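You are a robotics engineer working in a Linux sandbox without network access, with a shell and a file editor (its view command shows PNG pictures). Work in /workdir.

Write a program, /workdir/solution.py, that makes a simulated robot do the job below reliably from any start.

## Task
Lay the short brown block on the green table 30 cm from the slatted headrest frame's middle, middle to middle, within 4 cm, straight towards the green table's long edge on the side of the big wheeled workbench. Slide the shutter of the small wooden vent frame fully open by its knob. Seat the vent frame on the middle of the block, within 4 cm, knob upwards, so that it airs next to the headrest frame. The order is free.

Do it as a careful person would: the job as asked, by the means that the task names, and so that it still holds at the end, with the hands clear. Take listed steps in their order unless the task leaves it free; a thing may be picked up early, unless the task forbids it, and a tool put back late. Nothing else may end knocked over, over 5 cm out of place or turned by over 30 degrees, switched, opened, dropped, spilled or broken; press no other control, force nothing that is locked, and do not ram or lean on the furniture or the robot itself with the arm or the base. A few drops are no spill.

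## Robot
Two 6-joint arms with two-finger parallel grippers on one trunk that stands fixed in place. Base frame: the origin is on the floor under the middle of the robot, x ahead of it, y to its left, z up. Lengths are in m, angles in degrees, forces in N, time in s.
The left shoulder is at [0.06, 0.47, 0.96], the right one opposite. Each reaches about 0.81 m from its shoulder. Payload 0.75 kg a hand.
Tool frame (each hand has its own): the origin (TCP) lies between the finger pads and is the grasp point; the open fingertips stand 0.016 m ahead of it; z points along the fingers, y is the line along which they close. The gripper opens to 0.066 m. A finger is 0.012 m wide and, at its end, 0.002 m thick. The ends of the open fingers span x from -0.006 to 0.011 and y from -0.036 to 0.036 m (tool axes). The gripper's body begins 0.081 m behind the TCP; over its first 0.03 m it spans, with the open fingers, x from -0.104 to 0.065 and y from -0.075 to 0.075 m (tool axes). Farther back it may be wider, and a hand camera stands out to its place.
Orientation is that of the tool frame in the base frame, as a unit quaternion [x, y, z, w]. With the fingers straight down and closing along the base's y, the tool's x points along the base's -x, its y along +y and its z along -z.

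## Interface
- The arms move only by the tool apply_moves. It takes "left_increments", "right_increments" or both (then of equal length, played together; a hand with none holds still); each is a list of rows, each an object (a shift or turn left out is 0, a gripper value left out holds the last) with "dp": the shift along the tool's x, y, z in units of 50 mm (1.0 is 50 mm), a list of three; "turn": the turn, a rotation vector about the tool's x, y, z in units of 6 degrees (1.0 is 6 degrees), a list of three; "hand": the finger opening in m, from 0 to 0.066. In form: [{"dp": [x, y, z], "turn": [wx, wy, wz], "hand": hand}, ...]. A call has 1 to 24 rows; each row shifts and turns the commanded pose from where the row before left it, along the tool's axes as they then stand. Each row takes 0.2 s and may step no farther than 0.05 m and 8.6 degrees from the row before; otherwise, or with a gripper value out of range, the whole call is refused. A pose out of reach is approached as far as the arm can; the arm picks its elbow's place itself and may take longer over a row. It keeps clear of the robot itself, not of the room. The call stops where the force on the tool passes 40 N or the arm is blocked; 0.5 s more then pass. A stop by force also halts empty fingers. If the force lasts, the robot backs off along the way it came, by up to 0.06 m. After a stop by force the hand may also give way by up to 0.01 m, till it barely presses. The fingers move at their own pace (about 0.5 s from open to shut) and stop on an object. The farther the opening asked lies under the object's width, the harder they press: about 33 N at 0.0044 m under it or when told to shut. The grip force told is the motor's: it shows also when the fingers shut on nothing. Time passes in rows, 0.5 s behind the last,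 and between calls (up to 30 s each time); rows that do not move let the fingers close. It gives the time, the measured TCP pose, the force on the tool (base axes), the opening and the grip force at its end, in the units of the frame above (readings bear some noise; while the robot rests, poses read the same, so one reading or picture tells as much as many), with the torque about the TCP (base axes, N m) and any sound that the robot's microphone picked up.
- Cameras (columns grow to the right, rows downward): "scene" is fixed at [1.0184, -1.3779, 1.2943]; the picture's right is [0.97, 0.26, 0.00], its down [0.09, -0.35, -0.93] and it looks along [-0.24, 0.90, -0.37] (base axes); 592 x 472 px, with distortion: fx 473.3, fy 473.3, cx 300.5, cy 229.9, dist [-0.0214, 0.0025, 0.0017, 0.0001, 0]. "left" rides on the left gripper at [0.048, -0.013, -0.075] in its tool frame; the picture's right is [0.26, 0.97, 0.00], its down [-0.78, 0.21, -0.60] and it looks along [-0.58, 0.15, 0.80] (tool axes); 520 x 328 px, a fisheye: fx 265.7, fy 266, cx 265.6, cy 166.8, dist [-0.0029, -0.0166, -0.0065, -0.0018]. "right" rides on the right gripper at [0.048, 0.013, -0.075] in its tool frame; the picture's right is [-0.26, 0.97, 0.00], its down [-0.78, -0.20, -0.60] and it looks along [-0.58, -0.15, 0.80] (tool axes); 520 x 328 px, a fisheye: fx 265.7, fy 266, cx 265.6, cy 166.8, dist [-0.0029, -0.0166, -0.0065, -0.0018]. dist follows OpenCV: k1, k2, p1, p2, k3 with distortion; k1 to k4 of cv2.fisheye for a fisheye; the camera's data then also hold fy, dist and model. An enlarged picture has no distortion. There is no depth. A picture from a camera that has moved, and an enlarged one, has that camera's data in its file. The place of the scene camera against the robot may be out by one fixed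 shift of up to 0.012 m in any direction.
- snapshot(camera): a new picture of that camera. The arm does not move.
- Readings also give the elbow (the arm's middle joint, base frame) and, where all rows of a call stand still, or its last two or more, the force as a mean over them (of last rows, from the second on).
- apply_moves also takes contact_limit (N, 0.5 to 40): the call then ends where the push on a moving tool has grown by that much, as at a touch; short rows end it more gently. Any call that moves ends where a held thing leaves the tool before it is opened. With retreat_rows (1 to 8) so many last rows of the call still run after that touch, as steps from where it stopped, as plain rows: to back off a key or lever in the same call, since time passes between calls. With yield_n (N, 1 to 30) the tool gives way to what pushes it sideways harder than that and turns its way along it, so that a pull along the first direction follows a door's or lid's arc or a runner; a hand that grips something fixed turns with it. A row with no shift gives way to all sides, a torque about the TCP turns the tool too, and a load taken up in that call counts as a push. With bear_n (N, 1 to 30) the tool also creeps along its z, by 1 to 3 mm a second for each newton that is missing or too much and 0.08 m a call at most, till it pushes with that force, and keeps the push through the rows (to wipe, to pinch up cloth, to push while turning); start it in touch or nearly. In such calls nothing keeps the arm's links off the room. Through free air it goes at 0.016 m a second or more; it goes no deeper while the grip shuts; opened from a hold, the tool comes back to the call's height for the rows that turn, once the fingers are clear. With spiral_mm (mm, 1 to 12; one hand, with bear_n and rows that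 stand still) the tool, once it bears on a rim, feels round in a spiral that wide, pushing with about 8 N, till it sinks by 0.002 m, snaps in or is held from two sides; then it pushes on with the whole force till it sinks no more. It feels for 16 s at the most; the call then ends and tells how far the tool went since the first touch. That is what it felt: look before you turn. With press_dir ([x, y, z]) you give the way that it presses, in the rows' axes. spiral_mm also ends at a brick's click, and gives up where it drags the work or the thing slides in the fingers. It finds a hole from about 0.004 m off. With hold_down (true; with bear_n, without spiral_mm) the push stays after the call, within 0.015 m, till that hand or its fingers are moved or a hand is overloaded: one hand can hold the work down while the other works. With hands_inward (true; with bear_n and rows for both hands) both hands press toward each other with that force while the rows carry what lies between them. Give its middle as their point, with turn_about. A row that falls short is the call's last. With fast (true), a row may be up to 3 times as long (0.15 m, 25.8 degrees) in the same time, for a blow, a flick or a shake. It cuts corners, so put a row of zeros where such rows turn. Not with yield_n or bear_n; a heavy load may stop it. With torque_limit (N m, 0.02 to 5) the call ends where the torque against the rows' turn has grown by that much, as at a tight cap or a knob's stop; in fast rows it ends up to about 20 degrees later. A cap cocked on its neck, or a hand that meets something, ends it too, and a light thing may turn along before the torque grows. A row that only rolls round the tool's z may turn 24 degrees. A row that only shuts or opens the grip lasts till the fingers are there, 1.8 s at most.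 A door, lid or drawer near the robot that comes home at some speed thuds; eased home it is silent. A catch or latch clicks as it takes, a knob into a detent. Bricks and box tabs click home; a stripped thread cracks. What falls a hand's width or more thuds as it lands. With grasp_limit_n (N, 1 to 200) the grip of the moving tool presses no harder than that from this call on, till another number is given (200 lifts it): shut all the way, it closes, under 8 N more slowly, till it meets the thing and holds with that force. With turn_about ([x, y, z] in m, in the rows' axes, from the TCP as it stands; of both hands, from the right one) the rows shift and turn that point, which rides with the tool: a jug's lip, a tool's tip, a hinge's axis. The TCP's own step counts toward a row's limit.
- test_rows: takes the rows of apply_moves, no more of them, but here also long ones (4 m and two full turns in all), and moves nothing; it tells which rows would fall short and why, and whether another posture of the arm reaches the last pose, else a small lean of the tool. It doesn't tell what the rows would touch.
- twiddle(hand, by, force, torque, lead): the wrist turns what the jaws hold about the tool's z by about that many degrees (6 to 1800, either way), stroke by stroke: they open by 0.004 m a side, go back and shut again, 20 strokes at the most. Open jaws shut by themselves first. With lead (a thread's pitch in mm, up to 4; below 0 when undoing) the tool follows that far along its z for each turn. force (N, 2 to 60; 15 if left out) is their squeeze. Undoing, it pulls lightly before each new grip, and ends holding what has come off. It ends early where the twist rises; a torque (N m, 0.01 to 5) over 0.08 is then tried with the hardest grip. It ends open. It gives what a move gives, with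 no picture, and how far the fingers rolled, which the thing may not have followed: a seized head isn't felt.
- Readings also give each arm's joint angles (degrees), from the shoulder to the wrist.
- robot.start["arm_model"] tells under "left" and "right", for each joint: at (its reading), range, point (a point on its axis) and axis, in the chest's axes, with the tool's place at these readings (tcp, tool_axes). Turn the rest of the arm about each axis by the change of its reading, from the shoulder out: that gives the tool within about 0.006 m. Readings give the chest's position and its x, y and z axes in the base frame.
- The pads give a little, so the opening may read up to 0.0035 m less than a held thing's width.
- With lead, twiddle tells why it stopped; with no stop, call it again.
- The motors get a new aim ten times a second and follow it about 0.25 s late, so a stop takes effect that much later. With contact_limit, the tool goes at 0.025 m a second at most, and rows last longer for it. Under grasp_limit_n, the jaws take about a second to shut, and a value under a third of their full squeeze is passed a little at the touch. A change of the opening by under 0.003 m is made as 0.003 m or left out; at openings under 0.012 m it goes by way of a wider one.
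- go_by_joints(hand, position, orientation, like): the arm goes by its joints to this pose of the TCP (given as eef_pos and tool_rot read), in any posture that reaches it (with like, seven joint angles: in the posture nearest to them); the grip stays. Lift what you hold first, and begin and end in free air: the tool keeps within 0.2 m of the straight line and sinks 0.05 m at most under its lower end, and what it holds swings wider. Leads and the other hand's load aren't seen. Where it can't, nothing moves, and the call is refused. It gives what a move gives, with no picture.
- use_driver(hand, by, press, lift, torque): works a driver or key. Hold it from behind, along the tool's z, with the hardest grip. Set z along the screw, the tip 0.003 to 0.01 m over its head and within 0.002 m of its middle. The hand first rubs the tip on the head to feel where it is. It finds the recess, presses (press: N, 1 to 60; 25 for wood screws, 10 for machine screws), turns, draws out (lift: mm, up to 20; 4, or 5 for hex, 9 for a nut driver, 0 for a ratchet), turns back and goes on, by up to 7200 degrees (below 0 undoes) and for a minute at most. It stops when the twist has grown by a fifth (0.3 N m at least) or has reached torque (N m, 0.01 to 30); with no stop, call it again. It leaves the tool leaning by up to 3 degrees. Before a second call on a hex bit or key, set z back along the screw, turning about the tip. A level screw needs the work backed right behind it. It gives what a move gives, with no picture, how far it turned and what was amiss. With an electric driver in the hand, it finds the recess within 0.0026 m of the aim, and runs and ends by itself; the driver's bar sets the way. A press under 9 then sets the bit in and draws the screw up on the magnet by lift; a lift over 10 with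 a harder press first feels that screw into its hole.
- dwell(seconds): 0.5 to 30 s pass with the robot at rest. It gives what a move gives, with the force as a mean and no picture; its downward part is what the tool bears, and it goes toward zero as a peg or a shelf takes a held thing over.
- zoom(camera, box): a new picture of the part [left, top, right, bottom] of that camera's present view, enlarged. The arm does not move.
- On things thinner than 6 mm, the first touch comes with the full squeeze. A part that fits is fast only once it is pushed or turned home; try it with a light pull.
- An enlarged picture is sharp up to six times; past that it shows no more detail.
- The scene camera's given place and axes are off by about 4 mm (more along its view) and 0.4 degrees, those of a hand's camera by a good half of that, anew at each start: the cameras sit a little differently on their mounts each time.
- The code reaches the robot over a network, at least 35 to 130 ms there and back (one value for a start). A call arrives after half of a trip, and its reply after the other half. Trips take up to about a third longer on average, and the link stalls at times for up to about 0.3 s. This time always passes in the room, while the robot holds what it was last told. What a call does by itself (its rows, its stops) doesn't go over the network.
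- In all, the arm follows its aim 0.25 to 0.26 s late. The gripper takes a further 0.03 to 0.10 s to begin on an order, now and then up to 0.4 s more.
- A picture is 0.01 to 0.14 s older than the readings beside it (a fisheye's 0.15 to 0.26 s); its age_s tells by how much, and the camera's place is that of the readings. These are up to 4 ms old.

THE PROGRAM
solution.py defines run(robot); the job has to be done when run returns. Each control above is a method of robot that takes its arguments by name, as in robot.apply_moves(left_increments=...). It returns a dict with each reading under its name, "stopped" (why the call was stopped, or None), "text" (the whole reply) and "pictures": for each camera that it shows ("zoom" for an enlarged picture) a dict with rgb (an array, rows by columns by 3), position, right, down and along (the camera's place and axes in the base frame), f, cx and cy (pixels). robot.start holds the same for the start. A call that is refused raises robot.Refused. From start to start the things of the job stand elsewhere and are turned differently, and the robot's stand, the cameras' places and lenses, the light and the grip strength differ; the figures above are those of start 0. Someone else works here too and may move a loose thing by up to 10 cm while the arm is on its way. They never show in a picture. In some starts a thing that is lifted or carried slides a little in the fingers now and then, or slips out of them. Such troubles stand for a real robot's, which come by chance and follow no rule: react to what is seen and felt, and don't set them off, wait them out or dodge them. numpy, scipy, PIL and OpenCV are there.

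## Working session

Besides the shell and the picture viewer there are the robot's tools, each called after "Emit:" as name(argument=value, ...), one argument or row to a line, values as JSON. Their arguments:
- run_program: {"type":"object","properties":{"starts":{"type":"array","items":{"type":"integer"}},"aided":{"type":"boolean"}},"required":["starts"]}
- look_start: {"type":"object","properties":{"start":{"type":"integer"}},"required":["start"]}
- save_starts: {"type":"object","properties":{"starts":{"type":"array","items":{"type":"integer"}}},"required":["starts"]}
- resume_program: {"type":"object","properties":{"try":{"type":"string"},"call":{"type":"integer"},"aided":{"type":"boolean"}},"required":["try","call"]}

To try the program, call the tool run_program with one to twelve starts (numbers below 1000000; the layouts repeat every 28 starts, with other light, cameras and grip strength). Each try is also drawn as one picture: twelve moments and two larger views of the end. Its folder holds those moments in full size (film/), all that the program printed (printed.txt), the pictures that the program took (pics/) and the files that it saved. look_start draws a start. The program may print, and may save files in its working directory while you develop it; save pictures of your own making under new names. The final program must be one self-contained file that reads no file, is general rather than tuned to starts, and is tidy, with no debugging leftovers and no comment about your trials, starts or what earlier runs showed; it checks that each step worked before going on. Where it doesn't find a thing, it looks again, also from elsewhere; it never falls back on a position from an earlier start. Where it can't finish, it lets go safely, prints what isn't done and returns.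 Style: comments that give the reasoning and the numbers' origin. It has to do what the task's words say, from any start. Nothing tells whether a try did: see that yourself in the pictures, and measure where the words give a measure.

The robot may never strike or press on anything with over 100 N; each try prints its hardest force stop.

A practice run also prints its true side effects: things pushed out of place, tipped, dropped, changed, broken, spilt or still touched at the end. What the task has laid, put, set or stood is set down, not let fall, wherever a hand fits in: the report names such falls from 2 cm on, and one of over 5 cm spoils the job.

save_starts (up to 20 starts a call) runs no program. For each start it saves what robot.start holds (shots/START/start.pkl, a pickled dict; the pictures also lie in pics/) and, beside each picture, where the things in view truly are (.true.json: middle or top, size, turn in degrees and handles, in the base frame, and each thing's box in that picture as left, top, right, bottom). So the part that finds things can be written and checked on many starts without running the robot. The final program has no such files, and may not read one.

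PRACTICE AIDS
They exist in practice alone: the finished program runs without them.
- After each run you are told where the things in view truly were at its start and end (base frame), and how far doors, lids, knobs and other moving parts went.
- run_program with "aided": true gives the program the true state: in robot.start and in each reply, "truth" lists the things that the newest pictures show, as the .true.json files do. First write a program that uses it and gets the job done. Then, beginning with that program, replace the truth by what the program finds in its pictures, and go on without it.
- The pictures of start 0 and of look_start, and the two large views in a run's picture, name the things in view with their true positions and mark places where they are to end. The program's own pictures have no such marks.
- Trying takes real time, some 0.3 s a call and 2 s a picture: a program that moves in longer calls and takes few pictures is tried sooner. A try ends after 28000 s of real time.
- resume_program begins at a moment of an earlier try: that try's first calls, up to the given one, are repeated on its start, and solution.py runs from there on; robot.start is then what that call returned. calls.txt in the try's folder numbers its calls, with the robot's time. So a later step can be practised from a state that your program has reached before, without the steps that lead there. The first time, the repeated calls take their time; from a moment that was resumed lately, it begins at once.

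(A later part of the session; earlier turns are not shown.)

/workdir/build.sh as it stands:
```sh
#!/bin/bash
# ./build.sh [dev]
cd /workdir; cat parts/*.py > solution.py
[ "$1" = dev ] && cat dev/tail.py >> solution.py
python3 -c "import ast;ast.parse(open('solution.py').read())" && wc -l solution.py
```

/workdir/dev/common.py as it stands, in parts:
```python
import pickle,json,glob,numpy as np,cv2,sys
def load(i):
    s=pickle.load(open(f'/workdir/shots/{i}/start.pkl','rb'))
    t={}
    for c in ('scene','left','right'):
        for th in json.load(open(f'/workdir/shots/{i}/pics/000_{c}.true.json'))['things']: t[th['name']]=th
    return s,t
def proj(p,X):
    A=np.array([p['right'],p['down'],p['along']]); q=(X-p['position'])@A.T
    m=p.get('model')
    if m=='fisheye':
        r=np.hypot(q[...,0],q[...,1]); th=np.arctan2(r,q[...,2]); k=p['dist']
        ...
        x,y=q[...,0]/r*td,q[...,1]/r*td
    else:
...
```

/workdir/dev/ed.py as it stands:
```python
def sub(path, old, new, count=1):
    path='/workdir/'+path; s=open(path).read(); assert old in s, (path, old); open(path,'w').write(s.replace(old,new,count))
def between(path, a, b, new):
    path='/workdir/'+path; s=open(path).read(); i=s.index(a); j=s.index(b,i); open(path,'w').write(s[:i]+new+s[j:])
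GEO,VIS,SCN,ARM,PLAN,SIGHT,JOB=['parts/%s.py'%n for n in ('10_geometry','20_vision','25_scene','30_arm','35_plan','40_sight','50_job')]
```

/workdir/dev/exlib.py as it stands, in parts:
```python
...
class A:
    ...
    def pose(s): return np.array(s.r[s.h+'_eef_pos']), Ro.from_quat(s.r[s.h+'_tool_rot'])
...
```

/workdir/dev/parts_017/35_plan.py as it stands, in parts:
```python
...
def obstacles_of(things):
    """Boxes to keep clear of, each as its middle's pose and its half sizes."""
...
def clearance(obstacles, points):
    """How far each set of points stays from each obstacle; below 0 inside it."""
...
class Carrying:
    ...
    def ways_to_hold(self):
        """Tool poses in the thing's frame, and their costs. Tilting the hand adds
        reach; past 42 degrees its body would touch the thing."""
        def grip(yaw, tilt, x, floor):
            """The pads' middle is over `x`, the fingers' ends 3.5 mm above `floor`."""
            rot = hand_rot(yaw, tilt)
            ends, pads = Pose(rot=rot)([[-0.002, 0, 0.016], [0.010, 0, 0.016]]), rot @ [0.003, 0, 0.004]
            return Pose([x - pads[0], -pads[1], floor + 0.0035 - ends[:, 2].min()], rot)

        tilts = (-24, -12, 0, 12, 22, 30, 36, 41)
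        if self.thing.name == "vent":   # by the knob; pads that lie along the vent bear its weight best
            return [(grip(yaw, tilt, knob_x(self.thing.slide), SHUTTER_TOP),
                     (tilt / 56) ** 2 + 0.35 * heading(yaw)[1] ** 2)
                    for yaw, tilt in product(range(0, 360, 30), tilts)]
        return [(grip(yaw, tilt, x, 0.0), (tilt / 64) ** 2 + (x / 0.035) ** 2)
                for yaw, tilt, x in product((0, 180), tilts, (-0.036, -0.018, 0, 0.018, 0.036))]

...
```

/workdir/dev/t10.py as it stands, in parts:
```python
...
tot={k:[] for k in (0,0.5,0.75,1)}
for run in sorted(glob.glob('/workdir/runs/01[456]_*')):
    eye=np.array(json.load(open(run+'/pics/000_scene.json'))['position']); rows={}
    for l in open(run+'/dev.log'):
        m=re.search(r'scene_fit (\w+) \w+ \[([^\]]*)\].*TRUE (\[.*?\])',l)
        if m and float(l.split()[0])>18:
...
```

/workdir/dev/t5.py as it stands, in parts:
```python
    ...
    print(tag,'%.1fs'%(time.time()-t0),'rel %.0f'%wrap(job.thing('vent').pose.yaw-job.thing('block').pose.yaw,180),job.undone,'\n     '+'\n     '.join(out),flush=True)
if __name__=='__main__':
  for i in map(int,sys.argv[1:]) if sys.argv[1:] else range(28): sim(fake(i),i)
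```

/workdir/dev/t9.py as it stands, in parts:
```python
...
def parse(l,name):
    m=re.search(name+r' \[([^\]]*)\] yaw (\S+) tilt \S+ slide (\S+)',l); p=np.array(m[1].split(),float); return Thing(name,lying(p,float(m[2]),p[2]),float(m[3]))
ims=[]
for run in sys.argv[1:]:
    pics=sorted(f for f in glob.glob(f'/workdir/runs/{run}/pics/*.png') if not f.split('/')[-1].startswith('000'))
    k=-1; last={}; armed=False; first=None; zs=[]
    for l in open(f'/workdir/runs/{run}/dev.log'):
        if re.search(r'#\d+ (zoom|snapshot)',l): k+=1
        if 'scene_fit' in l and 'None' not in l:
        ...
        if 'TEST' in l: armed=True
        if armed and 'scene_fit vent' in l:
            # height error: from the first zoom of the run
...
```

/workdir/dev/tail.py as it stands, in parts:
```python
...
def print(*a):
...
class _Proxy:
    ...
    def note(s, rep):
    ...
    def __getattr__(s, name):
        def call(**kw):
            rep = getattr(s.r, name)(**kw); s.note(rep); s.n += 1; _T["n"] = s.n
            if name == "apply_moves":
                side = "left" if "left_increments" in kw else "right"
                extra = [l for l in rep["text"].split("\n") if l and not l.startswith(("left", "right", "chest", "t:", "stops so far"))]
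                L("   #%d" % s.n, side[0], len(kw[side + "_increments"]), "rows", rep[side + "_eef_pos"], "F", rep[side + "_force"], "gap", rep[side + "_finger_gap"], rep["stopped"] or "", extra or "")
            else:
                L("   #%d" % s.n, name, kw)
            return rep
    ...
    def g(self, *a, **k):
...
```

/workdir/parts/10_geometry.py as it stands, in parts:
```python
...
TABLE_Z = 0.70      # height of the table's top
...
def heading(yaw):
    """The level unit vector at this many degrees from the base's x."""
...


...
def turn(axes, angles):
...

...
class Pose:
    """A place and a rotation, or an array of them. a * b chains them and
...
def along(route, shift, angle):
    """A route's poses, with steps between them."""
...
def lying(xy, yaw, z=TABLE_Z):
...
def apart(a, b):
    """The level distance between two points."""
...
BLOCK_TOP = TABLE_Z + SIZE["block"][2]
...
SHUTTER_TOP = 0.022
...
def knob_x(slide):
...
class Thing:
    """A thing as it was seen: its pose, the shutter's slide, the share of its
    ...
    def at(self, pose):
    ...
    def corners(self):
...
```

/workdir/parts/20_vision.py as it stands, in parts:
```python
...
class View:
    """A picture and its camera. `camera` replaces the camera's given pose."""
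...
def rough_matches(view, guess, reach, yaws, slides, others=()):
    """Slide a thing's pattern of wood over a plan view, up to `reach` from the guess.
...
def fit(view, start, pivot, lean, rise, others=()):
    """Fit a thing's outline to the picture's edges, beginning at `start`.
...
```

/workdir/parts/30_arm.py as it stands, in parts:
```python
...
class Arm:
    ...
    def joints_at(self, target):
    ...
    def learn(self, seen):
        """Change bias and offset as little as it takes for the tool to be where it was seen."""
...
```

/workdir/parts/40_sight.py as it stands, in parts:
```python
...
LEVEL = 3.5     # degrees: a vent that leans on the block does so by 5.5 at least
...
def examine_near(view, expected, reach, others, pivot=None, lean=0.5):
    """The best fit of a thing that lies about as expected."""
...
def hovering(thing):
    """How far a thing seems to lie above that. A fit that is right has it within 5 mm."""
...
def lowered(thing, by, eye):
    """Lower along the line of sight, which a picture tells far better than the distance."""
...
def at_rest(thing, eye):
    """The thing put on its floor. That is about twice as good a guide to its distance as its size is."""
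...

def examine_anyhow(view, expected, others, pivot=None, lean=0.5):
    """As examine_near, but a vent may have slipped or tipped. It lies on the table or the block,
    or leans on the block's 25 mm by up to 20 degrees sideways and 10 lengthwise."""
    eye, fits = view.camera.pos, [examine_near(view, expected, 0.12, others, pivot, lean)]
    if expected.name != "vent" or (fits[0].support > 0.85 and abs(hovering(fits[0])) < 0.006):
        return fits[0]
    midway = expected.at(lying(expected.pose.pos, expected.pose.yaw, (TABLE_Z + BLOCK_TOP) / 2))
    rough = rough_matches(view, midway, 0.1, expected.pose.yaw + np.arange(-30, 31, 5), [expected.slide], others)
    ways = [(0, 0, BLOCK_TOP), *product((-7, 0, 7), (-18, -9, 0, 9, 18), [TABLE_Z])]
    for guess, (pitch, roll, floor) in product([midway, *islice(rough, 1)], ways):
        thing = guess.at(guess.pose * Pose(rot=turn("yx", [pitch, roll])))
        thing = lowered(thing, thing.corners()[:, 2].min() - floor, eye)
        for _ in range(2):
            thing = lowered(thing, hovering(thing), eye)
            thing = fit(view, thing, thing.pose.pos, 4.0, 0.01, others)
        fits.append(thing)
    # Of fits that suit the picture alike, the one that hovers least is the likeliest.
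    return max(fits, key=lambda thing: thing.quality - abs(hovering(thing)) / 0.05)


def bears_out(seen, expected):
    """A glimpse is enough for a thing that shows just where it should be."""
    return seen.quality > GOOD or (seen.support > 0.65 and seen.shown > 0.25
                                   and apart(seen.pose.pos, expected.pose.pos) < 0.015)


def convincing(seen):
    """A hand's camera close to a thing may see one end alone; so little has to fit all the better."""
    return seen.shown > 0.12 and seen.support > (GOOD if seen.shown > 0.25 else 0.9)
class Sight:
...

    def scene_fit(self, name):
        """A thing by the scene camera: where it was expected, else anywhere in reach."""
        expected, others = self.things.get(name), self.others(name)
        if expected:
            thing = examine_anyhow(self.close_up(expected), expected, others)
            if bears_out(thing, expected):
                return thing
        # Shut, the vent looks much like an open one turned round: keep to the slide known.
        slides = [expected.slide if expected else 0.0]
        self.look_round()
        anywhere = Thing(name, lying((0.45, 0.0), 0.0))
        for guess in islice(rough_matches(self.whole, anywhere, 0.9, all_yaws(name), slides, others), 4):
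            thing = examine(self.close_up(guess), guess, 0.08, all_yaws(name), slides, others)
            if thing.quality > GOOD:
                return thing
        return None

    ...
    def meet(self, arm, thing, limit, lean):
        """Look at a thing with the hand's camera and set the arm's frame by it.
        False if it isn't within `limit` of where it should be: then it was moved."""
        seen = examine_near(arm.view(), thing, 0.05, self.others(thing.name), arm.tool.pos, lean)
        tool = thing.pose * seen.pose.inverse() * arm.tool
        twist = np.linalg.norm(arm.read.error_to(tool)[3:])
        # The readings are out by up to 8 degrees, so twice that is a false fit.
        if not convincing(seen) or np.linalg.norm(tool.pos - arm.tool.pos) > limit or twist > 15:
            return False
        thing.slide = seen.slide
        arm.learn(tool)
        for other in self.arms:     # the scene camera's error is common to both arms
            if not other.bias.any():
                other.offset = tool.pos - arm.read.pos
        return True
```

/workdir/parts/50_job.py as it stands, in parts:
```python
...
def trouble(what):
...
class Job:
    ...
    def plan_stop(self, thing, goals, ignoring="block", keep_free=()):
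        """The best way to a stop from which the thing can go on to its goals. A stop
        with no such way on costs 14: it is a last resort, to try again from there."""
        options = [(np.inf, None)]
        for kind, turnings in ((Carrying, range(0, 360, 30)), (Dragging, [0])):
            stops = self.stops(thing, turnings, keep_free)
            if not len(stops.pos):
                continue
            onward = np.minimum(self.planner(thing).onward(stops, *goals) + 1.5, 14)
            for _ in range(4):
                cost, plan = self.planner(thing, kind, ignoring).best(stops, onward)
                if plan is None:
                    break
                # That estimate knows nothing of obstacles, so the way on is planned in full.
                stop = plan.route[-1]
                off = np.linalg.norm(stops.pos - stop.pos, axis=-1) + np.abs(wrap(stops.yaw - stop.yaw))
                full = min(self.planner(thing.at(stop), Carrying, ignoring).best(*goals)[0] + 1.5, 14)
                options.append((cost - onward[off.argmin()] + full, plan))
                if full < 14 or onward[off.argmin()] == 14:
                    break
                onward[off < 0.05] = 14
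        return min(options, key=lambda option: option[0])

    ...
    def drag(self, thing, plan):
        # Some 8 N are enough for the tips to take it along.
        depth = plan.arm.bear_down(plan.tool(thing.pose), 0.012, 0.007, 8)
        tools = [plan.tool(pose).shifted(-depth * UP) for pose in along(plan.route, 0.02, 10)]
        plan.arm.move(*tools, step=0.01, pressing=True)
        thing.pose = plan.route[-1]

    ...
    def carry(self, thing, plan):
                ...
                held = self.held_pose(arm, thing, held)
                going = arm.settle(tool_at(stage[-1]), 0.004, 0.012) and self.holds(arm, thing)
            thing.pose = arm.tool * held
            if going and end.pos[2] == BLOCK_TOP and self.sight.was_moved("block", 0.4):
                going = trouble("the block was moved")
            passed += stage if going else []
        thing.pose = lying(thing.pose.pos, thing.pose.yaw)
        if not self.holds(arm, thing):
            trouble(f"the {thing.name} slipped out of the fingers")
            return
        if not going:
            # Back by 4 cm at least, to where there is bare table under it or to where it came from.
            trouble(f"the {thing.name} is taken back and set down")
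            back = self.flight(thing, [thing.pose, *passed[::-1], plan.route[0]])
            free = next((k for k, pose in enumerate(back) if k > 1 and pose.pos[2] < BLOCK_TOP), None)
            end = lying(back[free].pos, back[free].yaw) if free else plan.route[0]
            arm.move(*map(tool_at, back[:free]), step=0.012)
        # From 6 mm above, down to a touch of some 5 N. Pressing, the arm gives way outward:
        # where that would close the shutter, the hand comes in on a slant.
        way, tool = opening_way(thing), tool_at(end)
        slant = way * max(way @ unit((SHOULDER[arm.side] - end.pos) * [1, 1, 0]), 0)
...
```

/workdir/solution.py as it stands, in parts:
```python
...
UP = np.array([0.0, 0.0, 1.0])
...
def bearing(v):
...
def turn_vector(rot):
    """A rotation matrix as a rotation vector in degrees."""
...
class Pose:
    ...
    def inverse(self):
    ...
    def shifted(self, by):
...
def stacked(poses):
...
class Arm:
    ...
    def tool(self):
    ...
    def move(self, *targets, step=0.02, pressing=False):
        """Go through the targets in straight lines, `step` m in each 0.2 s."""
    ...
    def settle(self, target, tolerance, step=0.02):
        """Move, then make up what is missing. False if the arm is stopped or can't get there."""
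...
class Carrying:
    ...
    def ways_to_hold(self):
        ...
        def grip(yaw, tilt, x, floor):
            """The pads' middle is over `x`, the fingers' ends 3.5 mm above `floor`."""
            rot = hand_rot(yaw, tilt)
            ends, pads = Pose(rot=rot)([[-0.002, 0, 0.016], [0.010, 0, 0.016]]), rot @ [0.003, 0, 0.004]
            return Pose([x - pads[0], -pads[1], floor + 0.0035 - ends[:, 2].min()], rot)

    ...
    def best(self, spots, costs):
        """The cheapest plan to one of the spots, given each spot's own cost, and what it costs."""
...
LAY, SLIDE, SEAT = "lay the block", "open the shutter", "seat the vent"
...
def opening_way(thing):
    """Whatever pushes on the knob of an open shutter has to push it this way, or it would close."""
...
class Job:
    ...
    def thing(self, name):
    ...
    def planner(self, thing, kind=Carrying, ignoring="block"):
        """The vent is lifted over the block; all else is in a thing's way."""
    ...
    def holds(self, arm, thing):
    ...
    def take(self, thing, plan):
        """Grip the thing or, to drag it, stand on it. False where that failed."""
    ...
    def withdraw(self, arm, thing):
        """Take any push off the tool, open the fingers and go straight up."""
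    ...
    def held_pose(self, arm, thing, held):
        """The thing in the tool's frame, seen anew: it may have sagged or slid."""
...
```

```bash
cd /workdir && sed -i 's|"gap", rep\[side + "_finger_gap"\], |"gap", rep[side + "_finger_gap"], "grip", rep[side + "_finger_force"], |' dev/tail.py && cat > dev/exp_margin.py <<'E'
# dev only: how little squeeze holds the open vent by its knob, for several tilts of the hand
_step = Job.step
_TILTS = [-24, 0, 22, -12, 36]
def _exp(self):
    if self.undone != [SEAT] and SLIDE in self.undone: return _step(self)
    if not _TILTS: return False
    tilt = _TILTS.pop(0); vent = self.thing("vent")
    c = self.planner(vent)
    tl = np.degrees(np.arcsin(-c.grips.rot[:, 2, 0]))
    c.grip_costs = np.where(np.abs(tl - tilt) < 1, c.grip_costs + 20 * c.grips.rot[:, 0, 1] ** 2, np.inf)
    cost, plan = c.best(stacked([vent.pose]), np.zeros(1))
    if plan is None: print("no plan", tilt); return True
    arm = plan.arm
    if self.take(vent, plan):
        held = arm.tool.inverse() * vent.pose; g = held; base = arm.tool
        arm.settle(base.shifted(0.015 * UP + 0.004 * opening_way(vent)), 0.004, 0.012)
        out = []
        for force in (200, 26, 21, 17, 14, 11, 9, 7):
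            rep = arm.robot.apply_moves(**{arm.side + "_increments": [{"hand": 0.0}] + [{"dp": [0, 0, 0]}] * 6, "grasp_limit_n": force})
            arm.note(rep)
            if not self.holds(arm, vent): out.append("%d: OUT" % force); break
            held = self.held_pose(arm, vent, held)
            sag = np.linalg.norm(turn_vector(held.rot @ g.rot.T))
            out.append("%.0fN: %.1f" % (rep[arm.side + "_finger_force"], sag))
            if sag > 4.5: break
        print("tilt", tilt, arm.side, "yaw %.0f" % bearing(-(vent.pose.inverse() * base).rot[:, 0]), out)
        arm.move(base, step=0.006)
        arm.note(arm.robot.apply_moves(**{arm.side + "_increments": [{"dp": [0, 0, 0]}], "grasp_limit_n": 200}))
    self.withdraw(arm, vent)
    return True
Job.step = _exp
E
./build.sh dev && cat dev/exp_margin.py >> solution.py
```

```text
1538 solution.py
```

Emit:
run_program(
  starts=[47,4],
  aided=true,
)

```text
start 47: the program ran to its end; ended at 299 s after 235 calls; force stops 0; side effects: none; picture: runs/020_start47/film.png
truly, at the start (base frame, m): seasoned sample middle [0.395, -0.491, 0.712], turned 139.0 degrees; green steel table top [0.494, -0.742, 0.7], turned 135.0 degrees; second vent shutter middle [0.42, -0.137, 0.719], slid to 0.0 (shut 0.0, open 0.115); sliding vent middle [0.367, -0.162, 0.714], turned -155.0 degrees
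truly, at the end (base frame, m): seasoned sample middle [0.256, -0.518, 0.712], turned -146.0 degrees; green steel table top [0.494, -0.742, 0.7], turned 135.0 degrees; second vent shutter middle [0.313, -0.185, 0.719], slid to 0.115 (shut 0.0, open 0.115); sliding vent middle [0.366, -0.165, 0.714], turned -159.0 degrees
truly, parts that move: second vent shutter slides from 0 (shut) to 115 (open) mm: 0 at the start, 0 to 115 on the way, 115 at the end
goal [ 0.2501 -0.5121  0.7   ] table -45.6 boards -45.0
34 Carrying the block with the right hand.
71 Opening the shutter with the right hand.
128 tilt -24 right yaw -180 ['33N: 0.9', '33N: 0.9', '21N: 4.4', '17N: 5.6']
163 tilt 0 right yaw -180 ['33N: 0.0', '33N: 0.0', '20N: 0.0', '17N: 4.5']
205 tilt 22 right yaw 150 ['32N: 0.3', '33N: 0.3', '20N: 0.5', '17N: 1.4', '14N: 5.6']
244 tilt -12 right yaw -180 ['33N: 0.0', '33N: 0.0', '20N: 0.0', '16N: 2.7', '13N: 5.4']
281 tilt 36 right yaw -30 ['33N: 2.3', '33N: 2.3', '20N: 5.0']
298 Trouble: no way of going on is within reach.
298 Not done: seat the vent.
calls 235 cpu 20

start 4: the program ran to its end; ended at 262 s after 230 calls; force stops 0; side effects: none; picture: runs/020_start4/film.png
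truly, at the start (base frame, m): seasoned sample middle [0.618, -0.102, 0.712], turned -163.0 degrees; green steel table top [0.874, -0.225, 0.7], turned 180.0 degrees; second vent shutter middle [0.458, 0.184, 0.719], slid to 0.0 (shut 0.0, open 0.115); sliding vent middle [0.4, 0.184, 0.714], turned 180.0 degrees; cabin headrest middle [0.457, -0.341, 0.722], turned 180.0 degrees
truly, at the end (base frame, m): seasoned sample middle [0.461, -0.042, 0.712], turned -164.0 degrees; green steel table top [0.874, -0.225, 0.7], turned 180.0 degrees; second vent shutter middle [0.324, 0.177, 0.719], slid to 0.1145 (shut 0.0, open 0.115); sliding vent middle [0.38, 0.177, 0.714], turned 179.0 degrees
truly, parts that move: second vent shutter slides from 0 (shut) to 115 (open) mm: 0 at the start, 0 to 115 on the way, 114.5 at the end
goal [ 0.4603 -0.0429  0.7   ] table 0.4 boards 0.0
22 Carrying the block with the right hand.
59 Opening the shutter with the left hand.
112 tilt -24 left yaw -180 ['32N: 0.6', '33N: 0.7', '21N: 4.6']
145 tilt 0 left yaw -180 ['33N: 0.2', '33N: 0.2', '21N: 0.2', '17N: 5.5']
181 tilt 22 left yaw -180 ['33N: 0.8', '33N: 1.0', '20N: 1.1', '17N: 1.7', '14N: 5.0']
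215 tilt -12 left yaw -180 ['33N: 0.5', '34N: 0.5', '21N: 0.4', '17N: 4.7']
248 tilt 36 left yaw -180 ['33N: 1.0', '33N: 1.2', '21N: 5.3']
262 Trouble: no way of going on is within reach.
262 Not done: seat the vent.
calls 230 cpu 16
```

```bash
cd /workdir && python3 - <<'E'
import sys; sys.path.insert(0,'dev')
from ed import *
sub(PLAN,"rot @ [0.003, 0, 0.004]","rot @ [0.004, 0, 0.009]")
E
sed -i 's/_TILTS = .*/_TILTS = [-24, 36, 0, 22, 41, -12]/; s/(200, 26, 21, 17, 14, 11, 9, 7)/(200, 21, 19, 17, 15, 13, 11, 9)/' dev/exp_margin.py; ./build.sh dev && cat dev/exp_margin.py >> solution.py
```

```text
1538 solution.py
```

Emit:
run_program(
  starts=[47,4],
  aided=true,
)

```text
start 47: the program ran to its end; ended at 358 s after 282 calls; force stops 0; side effects: none; picture: runs/021_start47/film.png
truly, at the start (base frame, m): seasoned sample middle [0.395, -0.491, 0.712], turned 139.0 degrees; green steel table top [0.494, -0.742, 0.7], turned 135.0 degrees; second vent shutter middle [0.42, -0.137, 0.719], slid to 0.0 (shut 0.0, open 0.115); sliding vent middle [0.367, -0.162, 0.714], turned -155.0 degrees
truly, at the end (base frame, m): seasoned sample middle [0.254, -0.517, 0.712], turned 154.0 degrees; green steel table top [0.494, -0.742, 0.7], turned 135.0 degrees; second vent shutter middle [0.31, -0.184, 0.719], slid to 0.115 (shut 0.0, open 0.115); sliding vent middle [0.364, -0.164, 0.714], turned -160.0 degrees
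truly, parts that move: second vent shutter slides from 0 (shut) to 115 (open) mm: 0 at the start, 0 to 115 on the way, 115 at the end
goal [ 0.2501 -0.5121  0.7   ] table -45.6 boards -45.0
34 Carrying the block with the right hand.
67 Opening the shutter with the right hand.
126 tilt -24 right yaw 180 ['33N: 0.6', '21N: 0.6', '20N: 0.6', '17N: 3.6', '17N: 4.6']
174 tilt 36 right yaw -30 ['32N: 2.1', '21N: 2.1', '20N: 2.0', '17N: 2.0', '17N: 2.0', '14N: 2.5', '14N: 2.5', '10N: 5.0']
215 tilt 0 right yaw -180 ['33N: 0.0', '20N: 4.3', '21N: 4.5', '17N: 5.5']
260 tilt 22 right yaw 150 ['34N: 0.3', '21N: 0.2', '20N: 0.2', '17N: 0.4', '17N: 0.5', '14N: 4.8']
305 tilt 41 right yaw -29 ['33N: 2.2', '21N: 2.2', '20N: 2.2', '17N: 2.2', '17N: 2.3', '13N: 5.2']
345 tilt -12 right yaw -180 ['33N: 0.0', '20N: 0.0', '20N: 0.0', '16N: 5.4']
358 Trouble: no way of going on is within reach.
358 Not done: seat the vent.
calls 282 cpu 23

start 4: the program ran to its end; ended at 332 s after 281 calls; force stops 0; side effects: none; picture: runs/021_start4/film.png
truly, at the start (base frame, m): seasoned sample middle [0.618, -0.102, 0.712], turned -163.0 degrees; green steel table top [0.874, -0.225, 0.7], turned 180.0 degrees; second vent shutter middle [0.458, 0.184, 0.719], slid to 0.0 (shut 0.0, open 0.115); sliding vent middle [0.4, 0.184, 0.714], turned 180.0 degrees; cabin headrest middle [0.457, -0.341, 0.722], turned 180.0 degrees
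truly, at the end (base frame, m): seasoned sample middle [0.458, -0.044, 0.712], turned -178.0 degrees; green steel table top [0.874, -0.225, 0.7], turned 180.0 degrees; second vent shutter middle [0.322, 0.17, 0.719], slid to 0.115 (shut 0.0, open 0.115); sliding vent middle [0.379, 0.168, 0.714], turned 178.0 degrees
truly, parts that move: second vent shutter slides from 0 (shut) to 115 (open) mm: 0 at the start, 0 to 115 on the way, 115 at the end
goal [ 0.4602 -0.0423  0.7   ] table 0.4 boards 0.0
22 Carrying the block with the right hand.
31 Trouble: the block is not where it was seen.
39 Carrying the block with the right hand.
76 Opening the shutter with the left hand.
136 tilt -24 left yaw -180 ['33N: 0.7', '20N: 0.8', '21N: 1.0', '16N: 1.4', '16N: 1.4', '14N: 5.1']
168 tilt 36 left yaw -180 ['33N: 0.6', '20N: 5.2']
204 tilt 0 left yaw -180 ['32N: 0.6', '20N: 0.7', '20N: 0.7', '17N: 5.7']
243 tilt 22 left yaw -180 ['33N: 0.7', '20N: 0.9', '20N: 0.9', '17N: 0.8', '16N: 1.0', '13N: 6.2']
282 tilt 41 left yaw -0 ['33N: 1.3', '20N: 3.3', '20N: 3.5', '16N: 5.5']
320 tilt -12 left yaw 180 ['33N: 0.5', '20N: 0.5', '20N: 0.3', '16N: 4.6']
331 Trouble: no way of going on is within reach.
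331 Not done: seat the vent.
calls 281 cpu 20
```

```bash
cd /workdir && cat > dev/t11.py <<'E'
# replay the scene fits of the vent that follow a carry
from lib import *
import re, multiprocessing as mp
def pic(path):
    j=json.load(open(path[:-4]+'.json')); j['rgb']=cv2.imread(path)[:,:,::-1]; return j
def parse(l,name):
    m=re.search(name+r' \[([^\]]*)\] yaw (\S+) tilt \S+ slide (\S+)',l); p=np.array(m[1].split(),float); return Thing(name,lying(p,float(m[2]),p[2]),float(m[3]))
def one(run):
    out=[]
    pics=sorted(f for f in glob.glob(f'/workdir/runs/{run}/pics/*.png') if not f.split('/')[-1].startswith('000'))
    k=-1; last={}; armed=False; first=None; hz=None
    for l in open(f'/workdir/runs/{run}/dev.log'):
        if re.search(r'#\d+ (zoom|snapshot)',l): k+=1
        if 'scene_fit' in l and 'None' not in l:
            n=l.split()[2]
            if n!='vent': t=parse(l,n); last[n]=t.at(lying(t.pose.pos,t.pose.yaw))
            if n=='block' and 'TRUE' in l:
                t=np.array(eval(re.search(r'TRUE (\[.*?\])',l)[1])); off=(last[n].pose.pos-t)[:2]
            if n=='headrest': first=k+1; hz=parse(l,'headrest').pose.pos[2]
        if 'PLAN' in l: endz=float(re.search(r'to \[([^\]]*)\]',l)[1].split()[2])
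        if ' held ' in l and 'vent' in l: e=parse(l,'vent'); last['vent']=e.at(lying(e.pose.pos,e.pose.yaw)); armed=True
        if 'taken back' in l: armed=False
        if 'bear_down' in l and armed: last['vent']=e.at(lying(e.pose.pos,e.pose.yaw,endz))
        if armed and 'scene_fit vent' in l and hz:
            armed=False
            view=View(pic(pics[first]))
            others=[last['block'],last['headrest'],Thing('chest',Pose([*off,0]))]
            hv=View(pic(pics[first-1])); h=fit(hv,last['headrest'],last['headrest'].pose.pos,0.5,0.01)
            view.camera=view.camera.shifted(-(h.pose.pos[2]-hz)*UP)
            f0=examine_near(view,last['vent'],0.12,others)
            t0=time.time(); th=examine_anyhow(view,last['vent'],others); ok=bears_out(th,last['vent']); th=at_rest(th,view.camera.pos)
            t=np.array(eval(re.search(r'TRUE (\[.*?\])',l)[1])); tt=float(re.search(r'tilt (\S+)',l[l.index('TRUE'):])[1])
            err=(th.pose([0,0,0.014])-t-[*off,0])*1e3
            bad=abs(th.pose.tilt-tt)>3.5 or np.abs(err).max()>12 or not ok
            if bad or tt>2 or f0.support<0.9 or abs(hovering(f0))>0.005:
                out.append(f"{run} first sup {f0.support:.2f} shown {f0.shown:.2f} hover {hovering(f0)*1e3:.0f} off {apart(f0.pose.pos,last['vent'].pose.pos)*1e3:.0f} -> err {err.round()} tilt {th.pose.tilt:.1f} (true {tt} z {t[2]}) sup {th.support:.2f} shown {th.shown:.2f} {ok} {time.time()-t0:.1f}s {'BAD' if bad else ''}")
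            else: out.append(None)
    return out
if __name__=='__main__':
    runs=[os.path.basename(d) for p in sys.argv[1:] for d in sorted(glob.glob('/workdir/runs/'+p))]
    with mp.Pool(4) as P: res=[x for o in P.map(one,runs) for x in o]
    print('\n'.join(x for x in res if x)); print(len(res),'cases')
E
sed -i '1a import os' dev/t11.py; nproc; cd dev && OMP_NUM_THREADS=1 python3 t11.py '01[4-9]_*'
```

```text
2
014_start15 first sup 0.92 shown 0.47 hover -9 off 14 -> err [-1. -1.  0.] tilt 0.0 (true 0.0 z 0.739) sup 0.95 shown 0.48 True 12.4s 
014_start2 first sup 0.84 shown 0.54 hover -12 off 20 -> err [ 0. -0.  0.] tilt 0.0 (true 0.0 z 0.739) sup 0.93 shown 0.54 True 13.2s 
014_start22 first sup 0.90 shown 0.50 hover 7 off 79 -> err [-8. -2.  0.] tilt 0.0 (true 0.0 z 0.739) sup 0.93 shown 0.52 True 12.0s 
014_start27 first sup 0.84 shown 0.61 hover -12 off 45 -> err [-15.   3.   0.] tilt 0.0 (true 0.0 z 0.739) sup 0.92 shown 0.62 True 12.0s BAD
014_start4 first sup 0.72 shown 0.52 hover -11 off 29 -> err [-0.  0.  0.] tilt 0.0 (true 0.0 z 0.739) sup 0.77 shown 0.54 True 13.3s 
015_start10 first sup 0.97 shown 0.42 hover 10 off 51 -> err [ 1. -1.  0.] tilt 0.0 (true 0.0 z 0.739) sup 1.00 shown 0.43 True 12.6s 
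015_start11 first sup 0.92 shown 0.50 hover -8 off 11 -> err [1. 1. 0.] tilt 0.0 (true 0.0 z 0.739) sup 0.96 shown 0.50 True 12.9s 
015_start12 first sup 0.97 shown 0.54 hover -8 off 21 -> err [-5. -4.  0.] tilt 0.0 (true 0.0 z 0.739) sup 1.00 shown 0.55 True 14.1s 
015_start13 first sup 0.90 shown 0.65 hover -8 off 15 -> err [ 0. -0.  0.] tilt 0.0 (true 0.0 z 0.739) sup 0.92 shown 0.65 True 13.2s 
015_start14 first sup 0.92 shown 0.45 hover -9 off 28 -> err [-7.  1.  0.] tilt 0.0 (true 0.0 z 0.739) sup 1.00 shown 0.46 True 13.0s 
015_start16 first sup 0.32 shown 0.57 hover 1 off 26 -> err [-0. -3.  0.] tilt 0.0 (true 0.0 z 0.739) sup 0.83 shown 0.35 True 13.2s 
015_start17 first sup 0.94 shown 0.68 hover -6 off 12 -> err [-8.  1.  0.] tilt 0.0 (true 0.0 z 0.739) sup 0.94 shown 0.68 True 3.2s 
015_start18 first sup 0.98 shown 0.53 hover -3 off 14 -> err [-13.  -3.   0.] tilt 0.0 (true 0.0 z 0.739) sup 0.98 shown 0.53 True 2.9s BAD
015_start23 first sup 0.94 shown 0.49 hover 12 off 24 -> err [ 3. -2.  0.] tilt 0.0 (true 0.0 z 0.739) sup 0.99 shown 0.49 True 14.2s 
015_start7 first sup 0.72 shown 0.62 hover 7 off 86 -> err [-1.  5.  0.] tilt 0.0 (true 0.0 z 0.739) sup 0.91 shown 0.64 True 13.2s 
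015_start8 first sup 0.26 shown 0.24 hover 8 off 23 -> err [-23. -76. -25.] tilt 0.0 (true 0.0 z 0.739) sup 0.76 shown 0.24 False 13.3s BAD
015_start9 first sup 1.00 shown 0.50 hover -11 off 30 -> err [ 2. -1.  0.] tilt 0.0 (true 0.0 z 0.739) sup 1.00 shown 0.51 True 13.3s 
016_start25 first sup 0.88 shown 0.61 hover -3 off 41 -> err [-33.  28.   0.] tilt 0.0 (true 0.0 z 0.739) sup 0.88 shown 0.61 True 3.0s BAD
016_start26 first sup 0.82 shown 0.40 hover 3 off 89 -> err [ -9. -14.   0.] tilt 0.0 (true 0.0 z 0.739) sup 0.93 shown 0.40 True 12.9s BAD
016_start28 first sup 0.80 shown 0.50 hover -5 off 8 -> err [-1. -6.  0.] tilt 0.0 (true 0.0 z 0.739) sup 0.80 shown 0.49 True 14.1s 
016_start31 first sup 0.96 shown 0.59 hover -10 off 26 -> err [1. 1. 0.] tilt 0.0 (true 0.0 z 0.739) sup 0.99 shown 0.59 True 13.7s 
016_start33 first sup 0.99 shown 0.73 hover -3 off 9 -> err [-13.  -5.   0.] tilt 0.0 (true 0.0 z 0.739) sup 0.99 shown 0.73 True 3.0s BAD
016_start43 first sup 0.89 shown 0.49 hover -4 off 2 -> err [-7.  0.  0.] tilt 0.0 (true 0.0 z 0.739) sup 0.89 shown 0.49 True 2.6s 
016_start47 first sup 0.95 shown 0.36 hover -12 off 13 -> err [3. 4. 0.] tilt 0.0 (true 0.0 z 0.739) sup 0.94 shown 0.33 True 11.3s 
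016_start48 first sup 0.94 shown 0.41 hover 8 off 29 -> err [ 8. -3.  0.] tilt 0.0 (true 0.0 z 0.739) sup 0.99 shown 0.42 True 13.0s 
016_start49 first sup 0.95 shown 0.48 hover -9 off 21 -> err [-3. -1.  0.] tilt 0.0 (true 0.0 z 0.739) sup 0.99 shown 0.48 True 11.0s 
017_start13 first sup 0.61 shown 0.77 hover 4 off 12 -> err [-6.  9. -0.] tilt 6.1 (true 6.0 z 0.728) sup 0.97 shown 0.81 True 13.6s 
017_start17 first sup 0.66 shown 0.67 hover -11 off 64 -> err [ 2. -0.  1.] tilt 9.2 (true 8.0 z 0.73) sup 0.98 shown 0.70 True 12.4s 
017_start2 first sup 0.44 shown 0.59 hover 1 off 25 -> err [-2. -1.  0.] tilt 8.9 (true 9.0 z 0.73) sup 0.97 shown 0.73 True 13.0s 
017_start27 first sup 0.66 shown 0.92 hover 4 off 49 -> err [-13.   7.   1.] tilt 6.2 (true 6.0 z 0.727) sup 1.00 shown 0.94 True 12.9s BAD
017_start27 first sup 0.48 shown 0.55 hover 4 off 72 -> err [-16.   5.   1.] tilt 16.9 (true 17.0 z 0.735) sup 0.98 shown 0.69 True 12.2s BAD
017_start4 first sup 0.49 shown 0.56 hover -9 off 27 -> err [-2.  1.  0.] tilt 8.4 (true 9.0 z 0.729) sup 0.76 shown 0.62 True 13.4s 
017_start4 first sup 0.89 shown 0.42 hover -2 off 4 -> err [-1. -1.  0.] tilt 0.0 (true 0.0 z 0.739) sup 0.89 shown 0.42 True 2.2s 
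017_start9 first sup 0.96 shown 0.56 hover -12 off 41 -> err [ 2. -3.  0.] tilt 0.0 (true 0.0 z 0.739) sup 1.00 shown 0.57 True 5.9s 
017_start9 first sup 1.00 shown 0.60 hover -6 off 27 -> err [-3.  3.  0.] tilt 0.0 (true 0.0 z 0.739) sup 1.00 shown 0.60 True 0.1s 
017_start9 first sup 1.00 shown 0.50 hover -11 off 32 -> err [ 1. -2.  0.] tilt 0.0 (true 0.0 z 0.739) sup 1.00 shown 0.51 True 5.8s 
018_start13 first sup 0.69 shown 0.69 hover 5 off 15 -> err [-5.  8.  0.] tilt 6.3 (true 6.0 z 0.728) sup 0.97 shown 0.79 True 13.0s 
018_start2 first sup 0.66 shown 0.79 hover -0 off 59 -> err [-1. -1.  1.] tilt 6.3 (true 6.0 z 0.728) sup 0.98 shown 0.78 True 12.5s 
018_start27 first sup 0.66 shown 0.89 hover 3 off 48 -> err [-7.  3.  2.] tilt 6.3 (true 6.0 z 0.727) sup 0.99 shown 0.92 True 12.9s 
018_start27 first sup 0.88 shown 0.69 hover 5 off 5 -> err [-11.   2.   0.] tilt 0.0 (true 0.0 z 0.739) sup 0.88 shown 0.69 True 2.0s 
018_start9 first sup 0.97 shown 0.56 hover -12 off 45 -> err [ 2. -1.  0.] tilt 0.0 (true 0.0 z 0.739) sup 1.00 shown 0.56 True 14.2s 
019_start19 first sup 0.73 shown 0.28 hover 2 off 5 -> err [ -9. -12. -12.] tilt 12.2 (true 0.0 z 0.739) sup 0.85 shown 0.43 True 6.5s BAD
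019_start4 first sup 0.80 shown 0.54 hover -1 off 5 -> err [ 0. -0.  0.] tilt 0.0 (true 0.0 z 0.739) sup 0.80 shown 0.54 True 13.0s 
62 cases
```

```bash
cd /workdir && python3 - <<'E'
import sys; sys.path.insert(0,'dev')
from ed import *
between(SIGHT,'def examine_anyhow','def bears_out','''def examine_anyhow(view, expected, others, pivot=None, lean=0.5):
    """As examine_near, but a vent may have slipped or tipped. It lies on the table or the block,
    or leans on the block's 25 mm by up to 20 degrees sideways and 10 lengthwise."""
    eye, first = view.camera.pos, examine_near(view, expected, 0.12, others, pivot, lean)
    # Seated, it shows less of its outline against the table, so a poorer fit will do there.
    stays = expected.pose.pos[2] == BLOCK_TOP and apart(first.pose.pos, expected.pose.pos) < 0.015
    if expected.name != "vent" or (first.support > (0.7 if stays else 0.85) and abs(hovering(first)) < 0.006):
        return first
    midway = expected.at(lying(expected.pose.pos, expected.pose.yaw, (TABLE_Z + BLOCK_TOP) / 2))
    rough = rough_matches(view, midway, 0.1, expected.pose.yaw + np.arange(-30, 31, 5), [expected.slide], others)
    ways, fits = [(0, 0, BLOCK_TOP), *product((-7, 0, 7), (-18, -9, 0, 9, 18), [TABLE_Z])], [first]
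    for guess, (pitch, roll, floor) in product([midway, *islice(rough, 1)], ways):
        thing = guess.at(guess.pose * Pose(rot=turn("yx", [pitch, roll])))
        thing = lowered(thing, thing.corners()[:, 2].min() - floor, eye)
        for _ in range(2):
            thing = lowered(thing, hovering(thing), eye)
            thing = fit(view, thing, thing.pose.pos, 4.0, 0.01, others)
        fits.append(thing)

    def credit(thing):
        """Of fits that suit the picture alike, the likeliest neither hovers nor is sunk in another thing."""
        sunk = clearance(obstacles_of(others), thing.pose([[0, 0, 0.006]])).min() < 0
        return thing.quality - abs(hovering(thing)) / 0.05 - 0.3 * sunk

    return max(fits, key=credit)


''')
sub(SIGHT,'''        thing.slide = seen.slide
        arm.learn(tool)
''','''        thing.slide = seen.slide
        if thing.pose.tilt > LEVEL:     # the arm's frame is surer than a lean that was seen from afar
            thing.pose = seen.pose
            return True
        arm.learn(tool)
''')
sub(JOB,'''        for kind, turnings in ((Carrying, range(0, 360, 30)), (Dragging, [0])):
            stops = self.stops(thing, turnings, keep_free)
            if not len(stops.pos):
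''','''        for kind, turnings in ((Carrying, range(0, 360, 30)), (Dragging, [0])):
            stops = self.stops(thing, turnings, keep_free)
            # A vent that lies on the block would drag that along.
            if not len(stops.pos) or (kind.drags and thing.pose.pos[2] > TABLE_Z):
''')
sub(JOB,'''            trouble(f"the {thing.name} slipped out of the fingers")
            return
''','''            arm.failures.append(arm.joints_at(plan.tool(plan.route[0])))
            trouble(f"the {thing.name} slipped out of the fingers")
            return
''')
sub(PLAN,'''        if self.thing.name == "vent":   # by the knob; pads that lie along the vent bear its weight best
            return [(grip(yaw, tilt, knob_x(self.thing.slide), SHUTTER_TOP),
                     (tilt / 56) ** 2 + 0.35 * heading(yaw)[1] ** 2)''','''        if self.thing.name == "vent":
            # By the knob. Pads that lie along the vent and are tilted a little forward bear its
            # weight best: with half of their squeeze, where steep ones need two thirds.
            return [(grip(yaw, tilt, knob_x(self.thing.slide), SHUTTER_TOP),
                     ((tilt - 6) / 48) ** 2 + 0.35 * heading(yaw)[1] ** 2)''')
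E
cd dev && sed -i 's/mp.Pool(4)/mp.Pool(2)/' t11.py && OMP_NUM_THREADS=1 python3 t11.py '01[7-9]_*' 016_start25 016_start26 015_start8 014_start4 015_start16; grep -n "scene_fit\|PRINT" ../runs/016_start25/dev.log | tail -9 | cut -c1-170
```

```text
017_start13 first sup 0.61 shown 0.77 hover 4 off 12 -> err [-6.  9. -0.] tilt 6.1 (true 6.0 z 0.728) sup 0.97 shown 0.81 True 6.3s 
017_start17 first sup 0.66 shown 0.67 hover -11 off 64 -> err [ 2. -0.  1.] tilt 9.2 (true 8.0 z 0.73) sup 0.98 shown 0.70 True 6.6s 
017_start2 first sup 0.44 shown 0.59 hover 1 off 25 -> err [-2. -1.  0.] tilt 8.9 (true 9.0 z 0.73) sup 0.97 shown 0.73 True 5.9s 
017_start27 first sup 0.66 shown 0.92 hover 4 off 49 -> err [-13.   7.   1.] tilt 6.2 (true 6.0 z 0.727) sup 1.00 shown 0.94 True 6.0s BAD
017_start27 first sup 0.48 shown 0.55 hover 4 off 72 -> err [-16.   5.   1.] tilt 16.9 (true 17.0 z 0.735) sup 0.98 shown 0.69 True 6.9s BAD
017_start4 first sup 0.49 shown 0.56 hover -9 off 27 -> err [-2.  1.  0.] tilt 8.4 (true 9.0 z 0.729) sup 0.76 shown 0.62 True 6.8s 
017_start4 first sup 0.89 shown 0.42 hover -2 off 4 -> err [-1. -1.  0.] tilt 0.0 (true 0.0 z 0.739) sup 0.89 shown 0.42 True 1.4s 
017_start9 first sup 0.96 shown 0.56 hover -12 off 41 -> err [ 2. -3.  0.] tilt 0.0 (true 0.0 z 0.739) sup 1.00 shown 0.57 True 6.6s 
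017_start9 first sup 1.00 shown 0.60 hover -6 off 27 -> err [-3.  3.  0.] tilt 0.0 (true 0.0 z 0.739) sup 1.00 shown 0.60 True 0.1s 
017_start9 first sup 1.00 shown 0.50 hover -11 off 32 -> err [ 1. -2.  0.] tilt 0.0 (true 0.0 z 0.739) sup 1.00 shown 0.51 True 6.1s 
018_start13 first sup 0.69 shown 0.69 hover 5 off 15 -> err [-5.  8.  0.] tilt 6.3 (true 6.0 z 0.728) sup 0.97 shown 0.79 True 6.6s 
018_start2 first sup 0.66 shown 0.79 hover -0 off 59 -> err [-1. -1.  1.] tilt 6.3 (true 6.0 z 0.728) sup 0.98 shown 0.78 True 5.9s 
018_start27 first sup 0.66 shown 0.89 hover 3 off 48 -> err [-7.  3.  2.] tilt 6.3 (true 6.0 z 0.727) sup 0.99 shown 0.92 True 5.9s 
018_start27 first sup 0.88 shown 0.69 hover 5 off 5 -> err [-11.   2.   0.] tilt 0.0 (true 0.0 z 0.739) sup 0.88 shown 0.69 True 1.4s 
018_start9 first sup 0.97 shown 0.56 hover -12 off 45 -> err [ 2. -1.  0.] tilt 0.0 (true 0.0 z 0.739) sup 1.00 shown 0.56 True 6.0s 
019_start19 first sup 0.73 shown 0.28 hover 2 off 5 -> err [ -9. -11.   0.] tilt 0.0 (true 0.0 z 0.739) sup 0.73 shown 0.28 True 1.4s 
019_start4 first sup 0.80 shown 0.54 hover -1 off 5 -> err [ 0. -0.  0.] tilt 0.0 (true 0.0 z 0.739) sup 0.80 shown 0.54 True 1.5s 
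016_start25 first sup 0.88 shown 0.61 hover -3 off 41 -> err [-33.  28.   0.] tilt 0.0 (true 0.0 z 0.739) sup 0.88 shown 0.61 True 1.5s BAD
016_start26 first sup 0.82 shown 0.40 hover 3 off 89 -> err [ -9. -14.   0.] tilt 0.0 (true 0.0 z 0.739) sup 0.93 shown 0.40 True 6.1s BAD
015_start8 first sup 0.26 shown 0.24 hover 8 off 23 -> err [-23. -76. -25.] tilt 0.0 (true 0.0 z 0.739) sup 0.76 shown 0.24 False 5.9s BAD
014_start4 first sup 0.72 shown 0.52 hover -11 off 29 -> err [-0.  0.  0.] tilt 0.0 (true 0.0 z 0.739) sup 0.77 shown 0.54 True 5.6s 
015_start16 first sup 0.32 shown 0.57 hover 1 off 26 -> err [-0. -3.  0.] tilt 0.0 (true 0.0 z 0.739) sup 0.83 shown 0.35 True 6.0s 
33 cases
128:  88.4 scene_fit block block [ 0.4341 -0.2636  0.706 ] yaw -170.3 tilt 0.3 slide 0.0000 sup 1.00 shown 1.00 TRUE [0.443, -0.253, 0.712] yaw 10.0 tilt 0 
129:  88.4 PRINT Opening the shutter with the right hand.
169: 127.7 scene_fit headrest headrest [ 0.4327 -0.5623  0.7035] yaw 0.2 tilt 0.6 slide 0.0000 sup 0.96 shown 0.64 TRUE [0.443, -0.555, 0.722] yaw 180.0 tilt 0 
172: 127.7 scene_fit vent vent [ 0.4086 -0.0308  0.7062] yaw -144.5 tilt 0.5 slide 0.1145 sup 0.99 shown 1.00 TRUE [0.42, -0.022, 0.714] yaw -145.0 tilt 0 0.115
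175: 127.7 scene_fit block block [ 0.4343 -0.2637  0.7061] yaw -170.3 tilt 0.3 slide 0.0000 sup 1.00 shown 1.00 TRUE [0.443, -0.253, 0.712] yaw 10.0 tilt 0 
176: 127.7 PRINT Carrying the vent with the right hand.
237: 166.0 scene_fit headrest headrest [ 0.4328 -0.5623  0.7035] yaw 0.2 tilt 0.6 slide 0.0000 sup 0.94 shown 0.65 TRUE [0.443, -0.555, 0.722] yaw 180.0 tilt 0 
240: 166.0 scene_fit vent vent [ 0.4357 -0.2612  0.7289] yaw -170.6 tilt 0.3 slide 0.1143 sup 0.98 shown 0.62 TRUE [0.448, -0.254, 0.739] yaw -170.0 tilt 0 0.1141
243: 166.0 PRINT The job is done.
```

```bash
cd /workdir && cat dev/sim.sh; ./build.sh dev; (cd dev && timeout 560 ./sim.sh 2>&1 | cut -c1-170 | tail -120)
```

```text
cd /workdir/dev; (python3 t5.py $(seq 0 13) > a.txt & python3 t5.py $(seq 14 27) > b.txt; wait; cat a.txt b.txt | awk '/^[0-9]/{printf "\n%s %s %s %s %s |",$1,$2,$4,$5,$6} /^ /{printf " %s %s %s;",$1,$2,$3}')
1552 solution.py
timeout: failed to run command ‘./sim.sh’: Permission denied
```

```bash
cd /workdir && OMP_NUM_THREADS=1 timeout 560 bash dev/sim.sh 2>&1 | cut -c1-170 | tail -60
```

```text
0 4.3s 0 []  | carry block r; open vent l; carry vent l;
1 5.3s -15 []  | DRAG block r; carry block r; open vent l; carry vent r;
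2 4.3s -30 []  | DRAG block l; carry block l; open vent r; carry vent r;
3 5.9s 0 []  | DRAG block r; carry block r; open vent l; carry vent r;
4 2.0s -30 []  | carry block r; open vent l; carry vent l;
5 2.4s -0 []  | carry block r; open vent l; carry vent r;
6 2.2s 0 []  | carry block r; open vent l; carry vent r;
7 1.5s 0 []  | carry block r; open vent l; carry vent l;
8 2.1s 0 []  | carry block r; open vent r; carry vent r;
9 2.1s 0 []  | carry block r; open vent l; carry vent r;
10 5.0s -0 []  | DRAG block r; carry block r; open vent l; carry vent r;
11 3.2s -0 []  | carry block r; open vent l; carry vent l; carry vent r;
12 3.2s 0 []  | carry block r; open vent l; carry vent l; carry vent r;
13 2.3s 0 []  | carry block r; open vent l; carry vent r;
14 5.0s -15 []  | DRAG block r; carry block r; open vent l; carry vent l; carry vent r;
15 5.2s 0 []  | carry block l; carry block r; open vent r; carry vent r;
16 6.6s 0 []  | DRAG block r; carry block r; open vent l; carry vent r;
17 2.2s -0 []  | carry block r; open vent l; carry vent l;
18 5.2s -15 []  | DRAG block r; carry block r; open vent l; carry vent l;
19 1.5s 0 []  | carry block r; open vent r; carry vent r;
20 6.6s 0 []  | DRAG block l; carry block r; open vent l; carry vent l;
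21 4.5s 0 []  | DRAG block r; carry block l; open vent l; carry vent l;
22 6.2s 0 []  | DRAG block r; carry block r; open vent l; carry vent r;
23 2.6s -0 []  | carry block r; open vent l; carry vent l; carry vent r;
24 1.9s 0 []  | carry block r; open vent l; carry vent r;
25 1.9s -0 []  | carry block r; open vent r; carry vent r;
26 2.3s -15 []  | carry block r; open vent l; carry vent r;
27 2.1s 0 []  | carry block r; open vent r; carry vent r;
```

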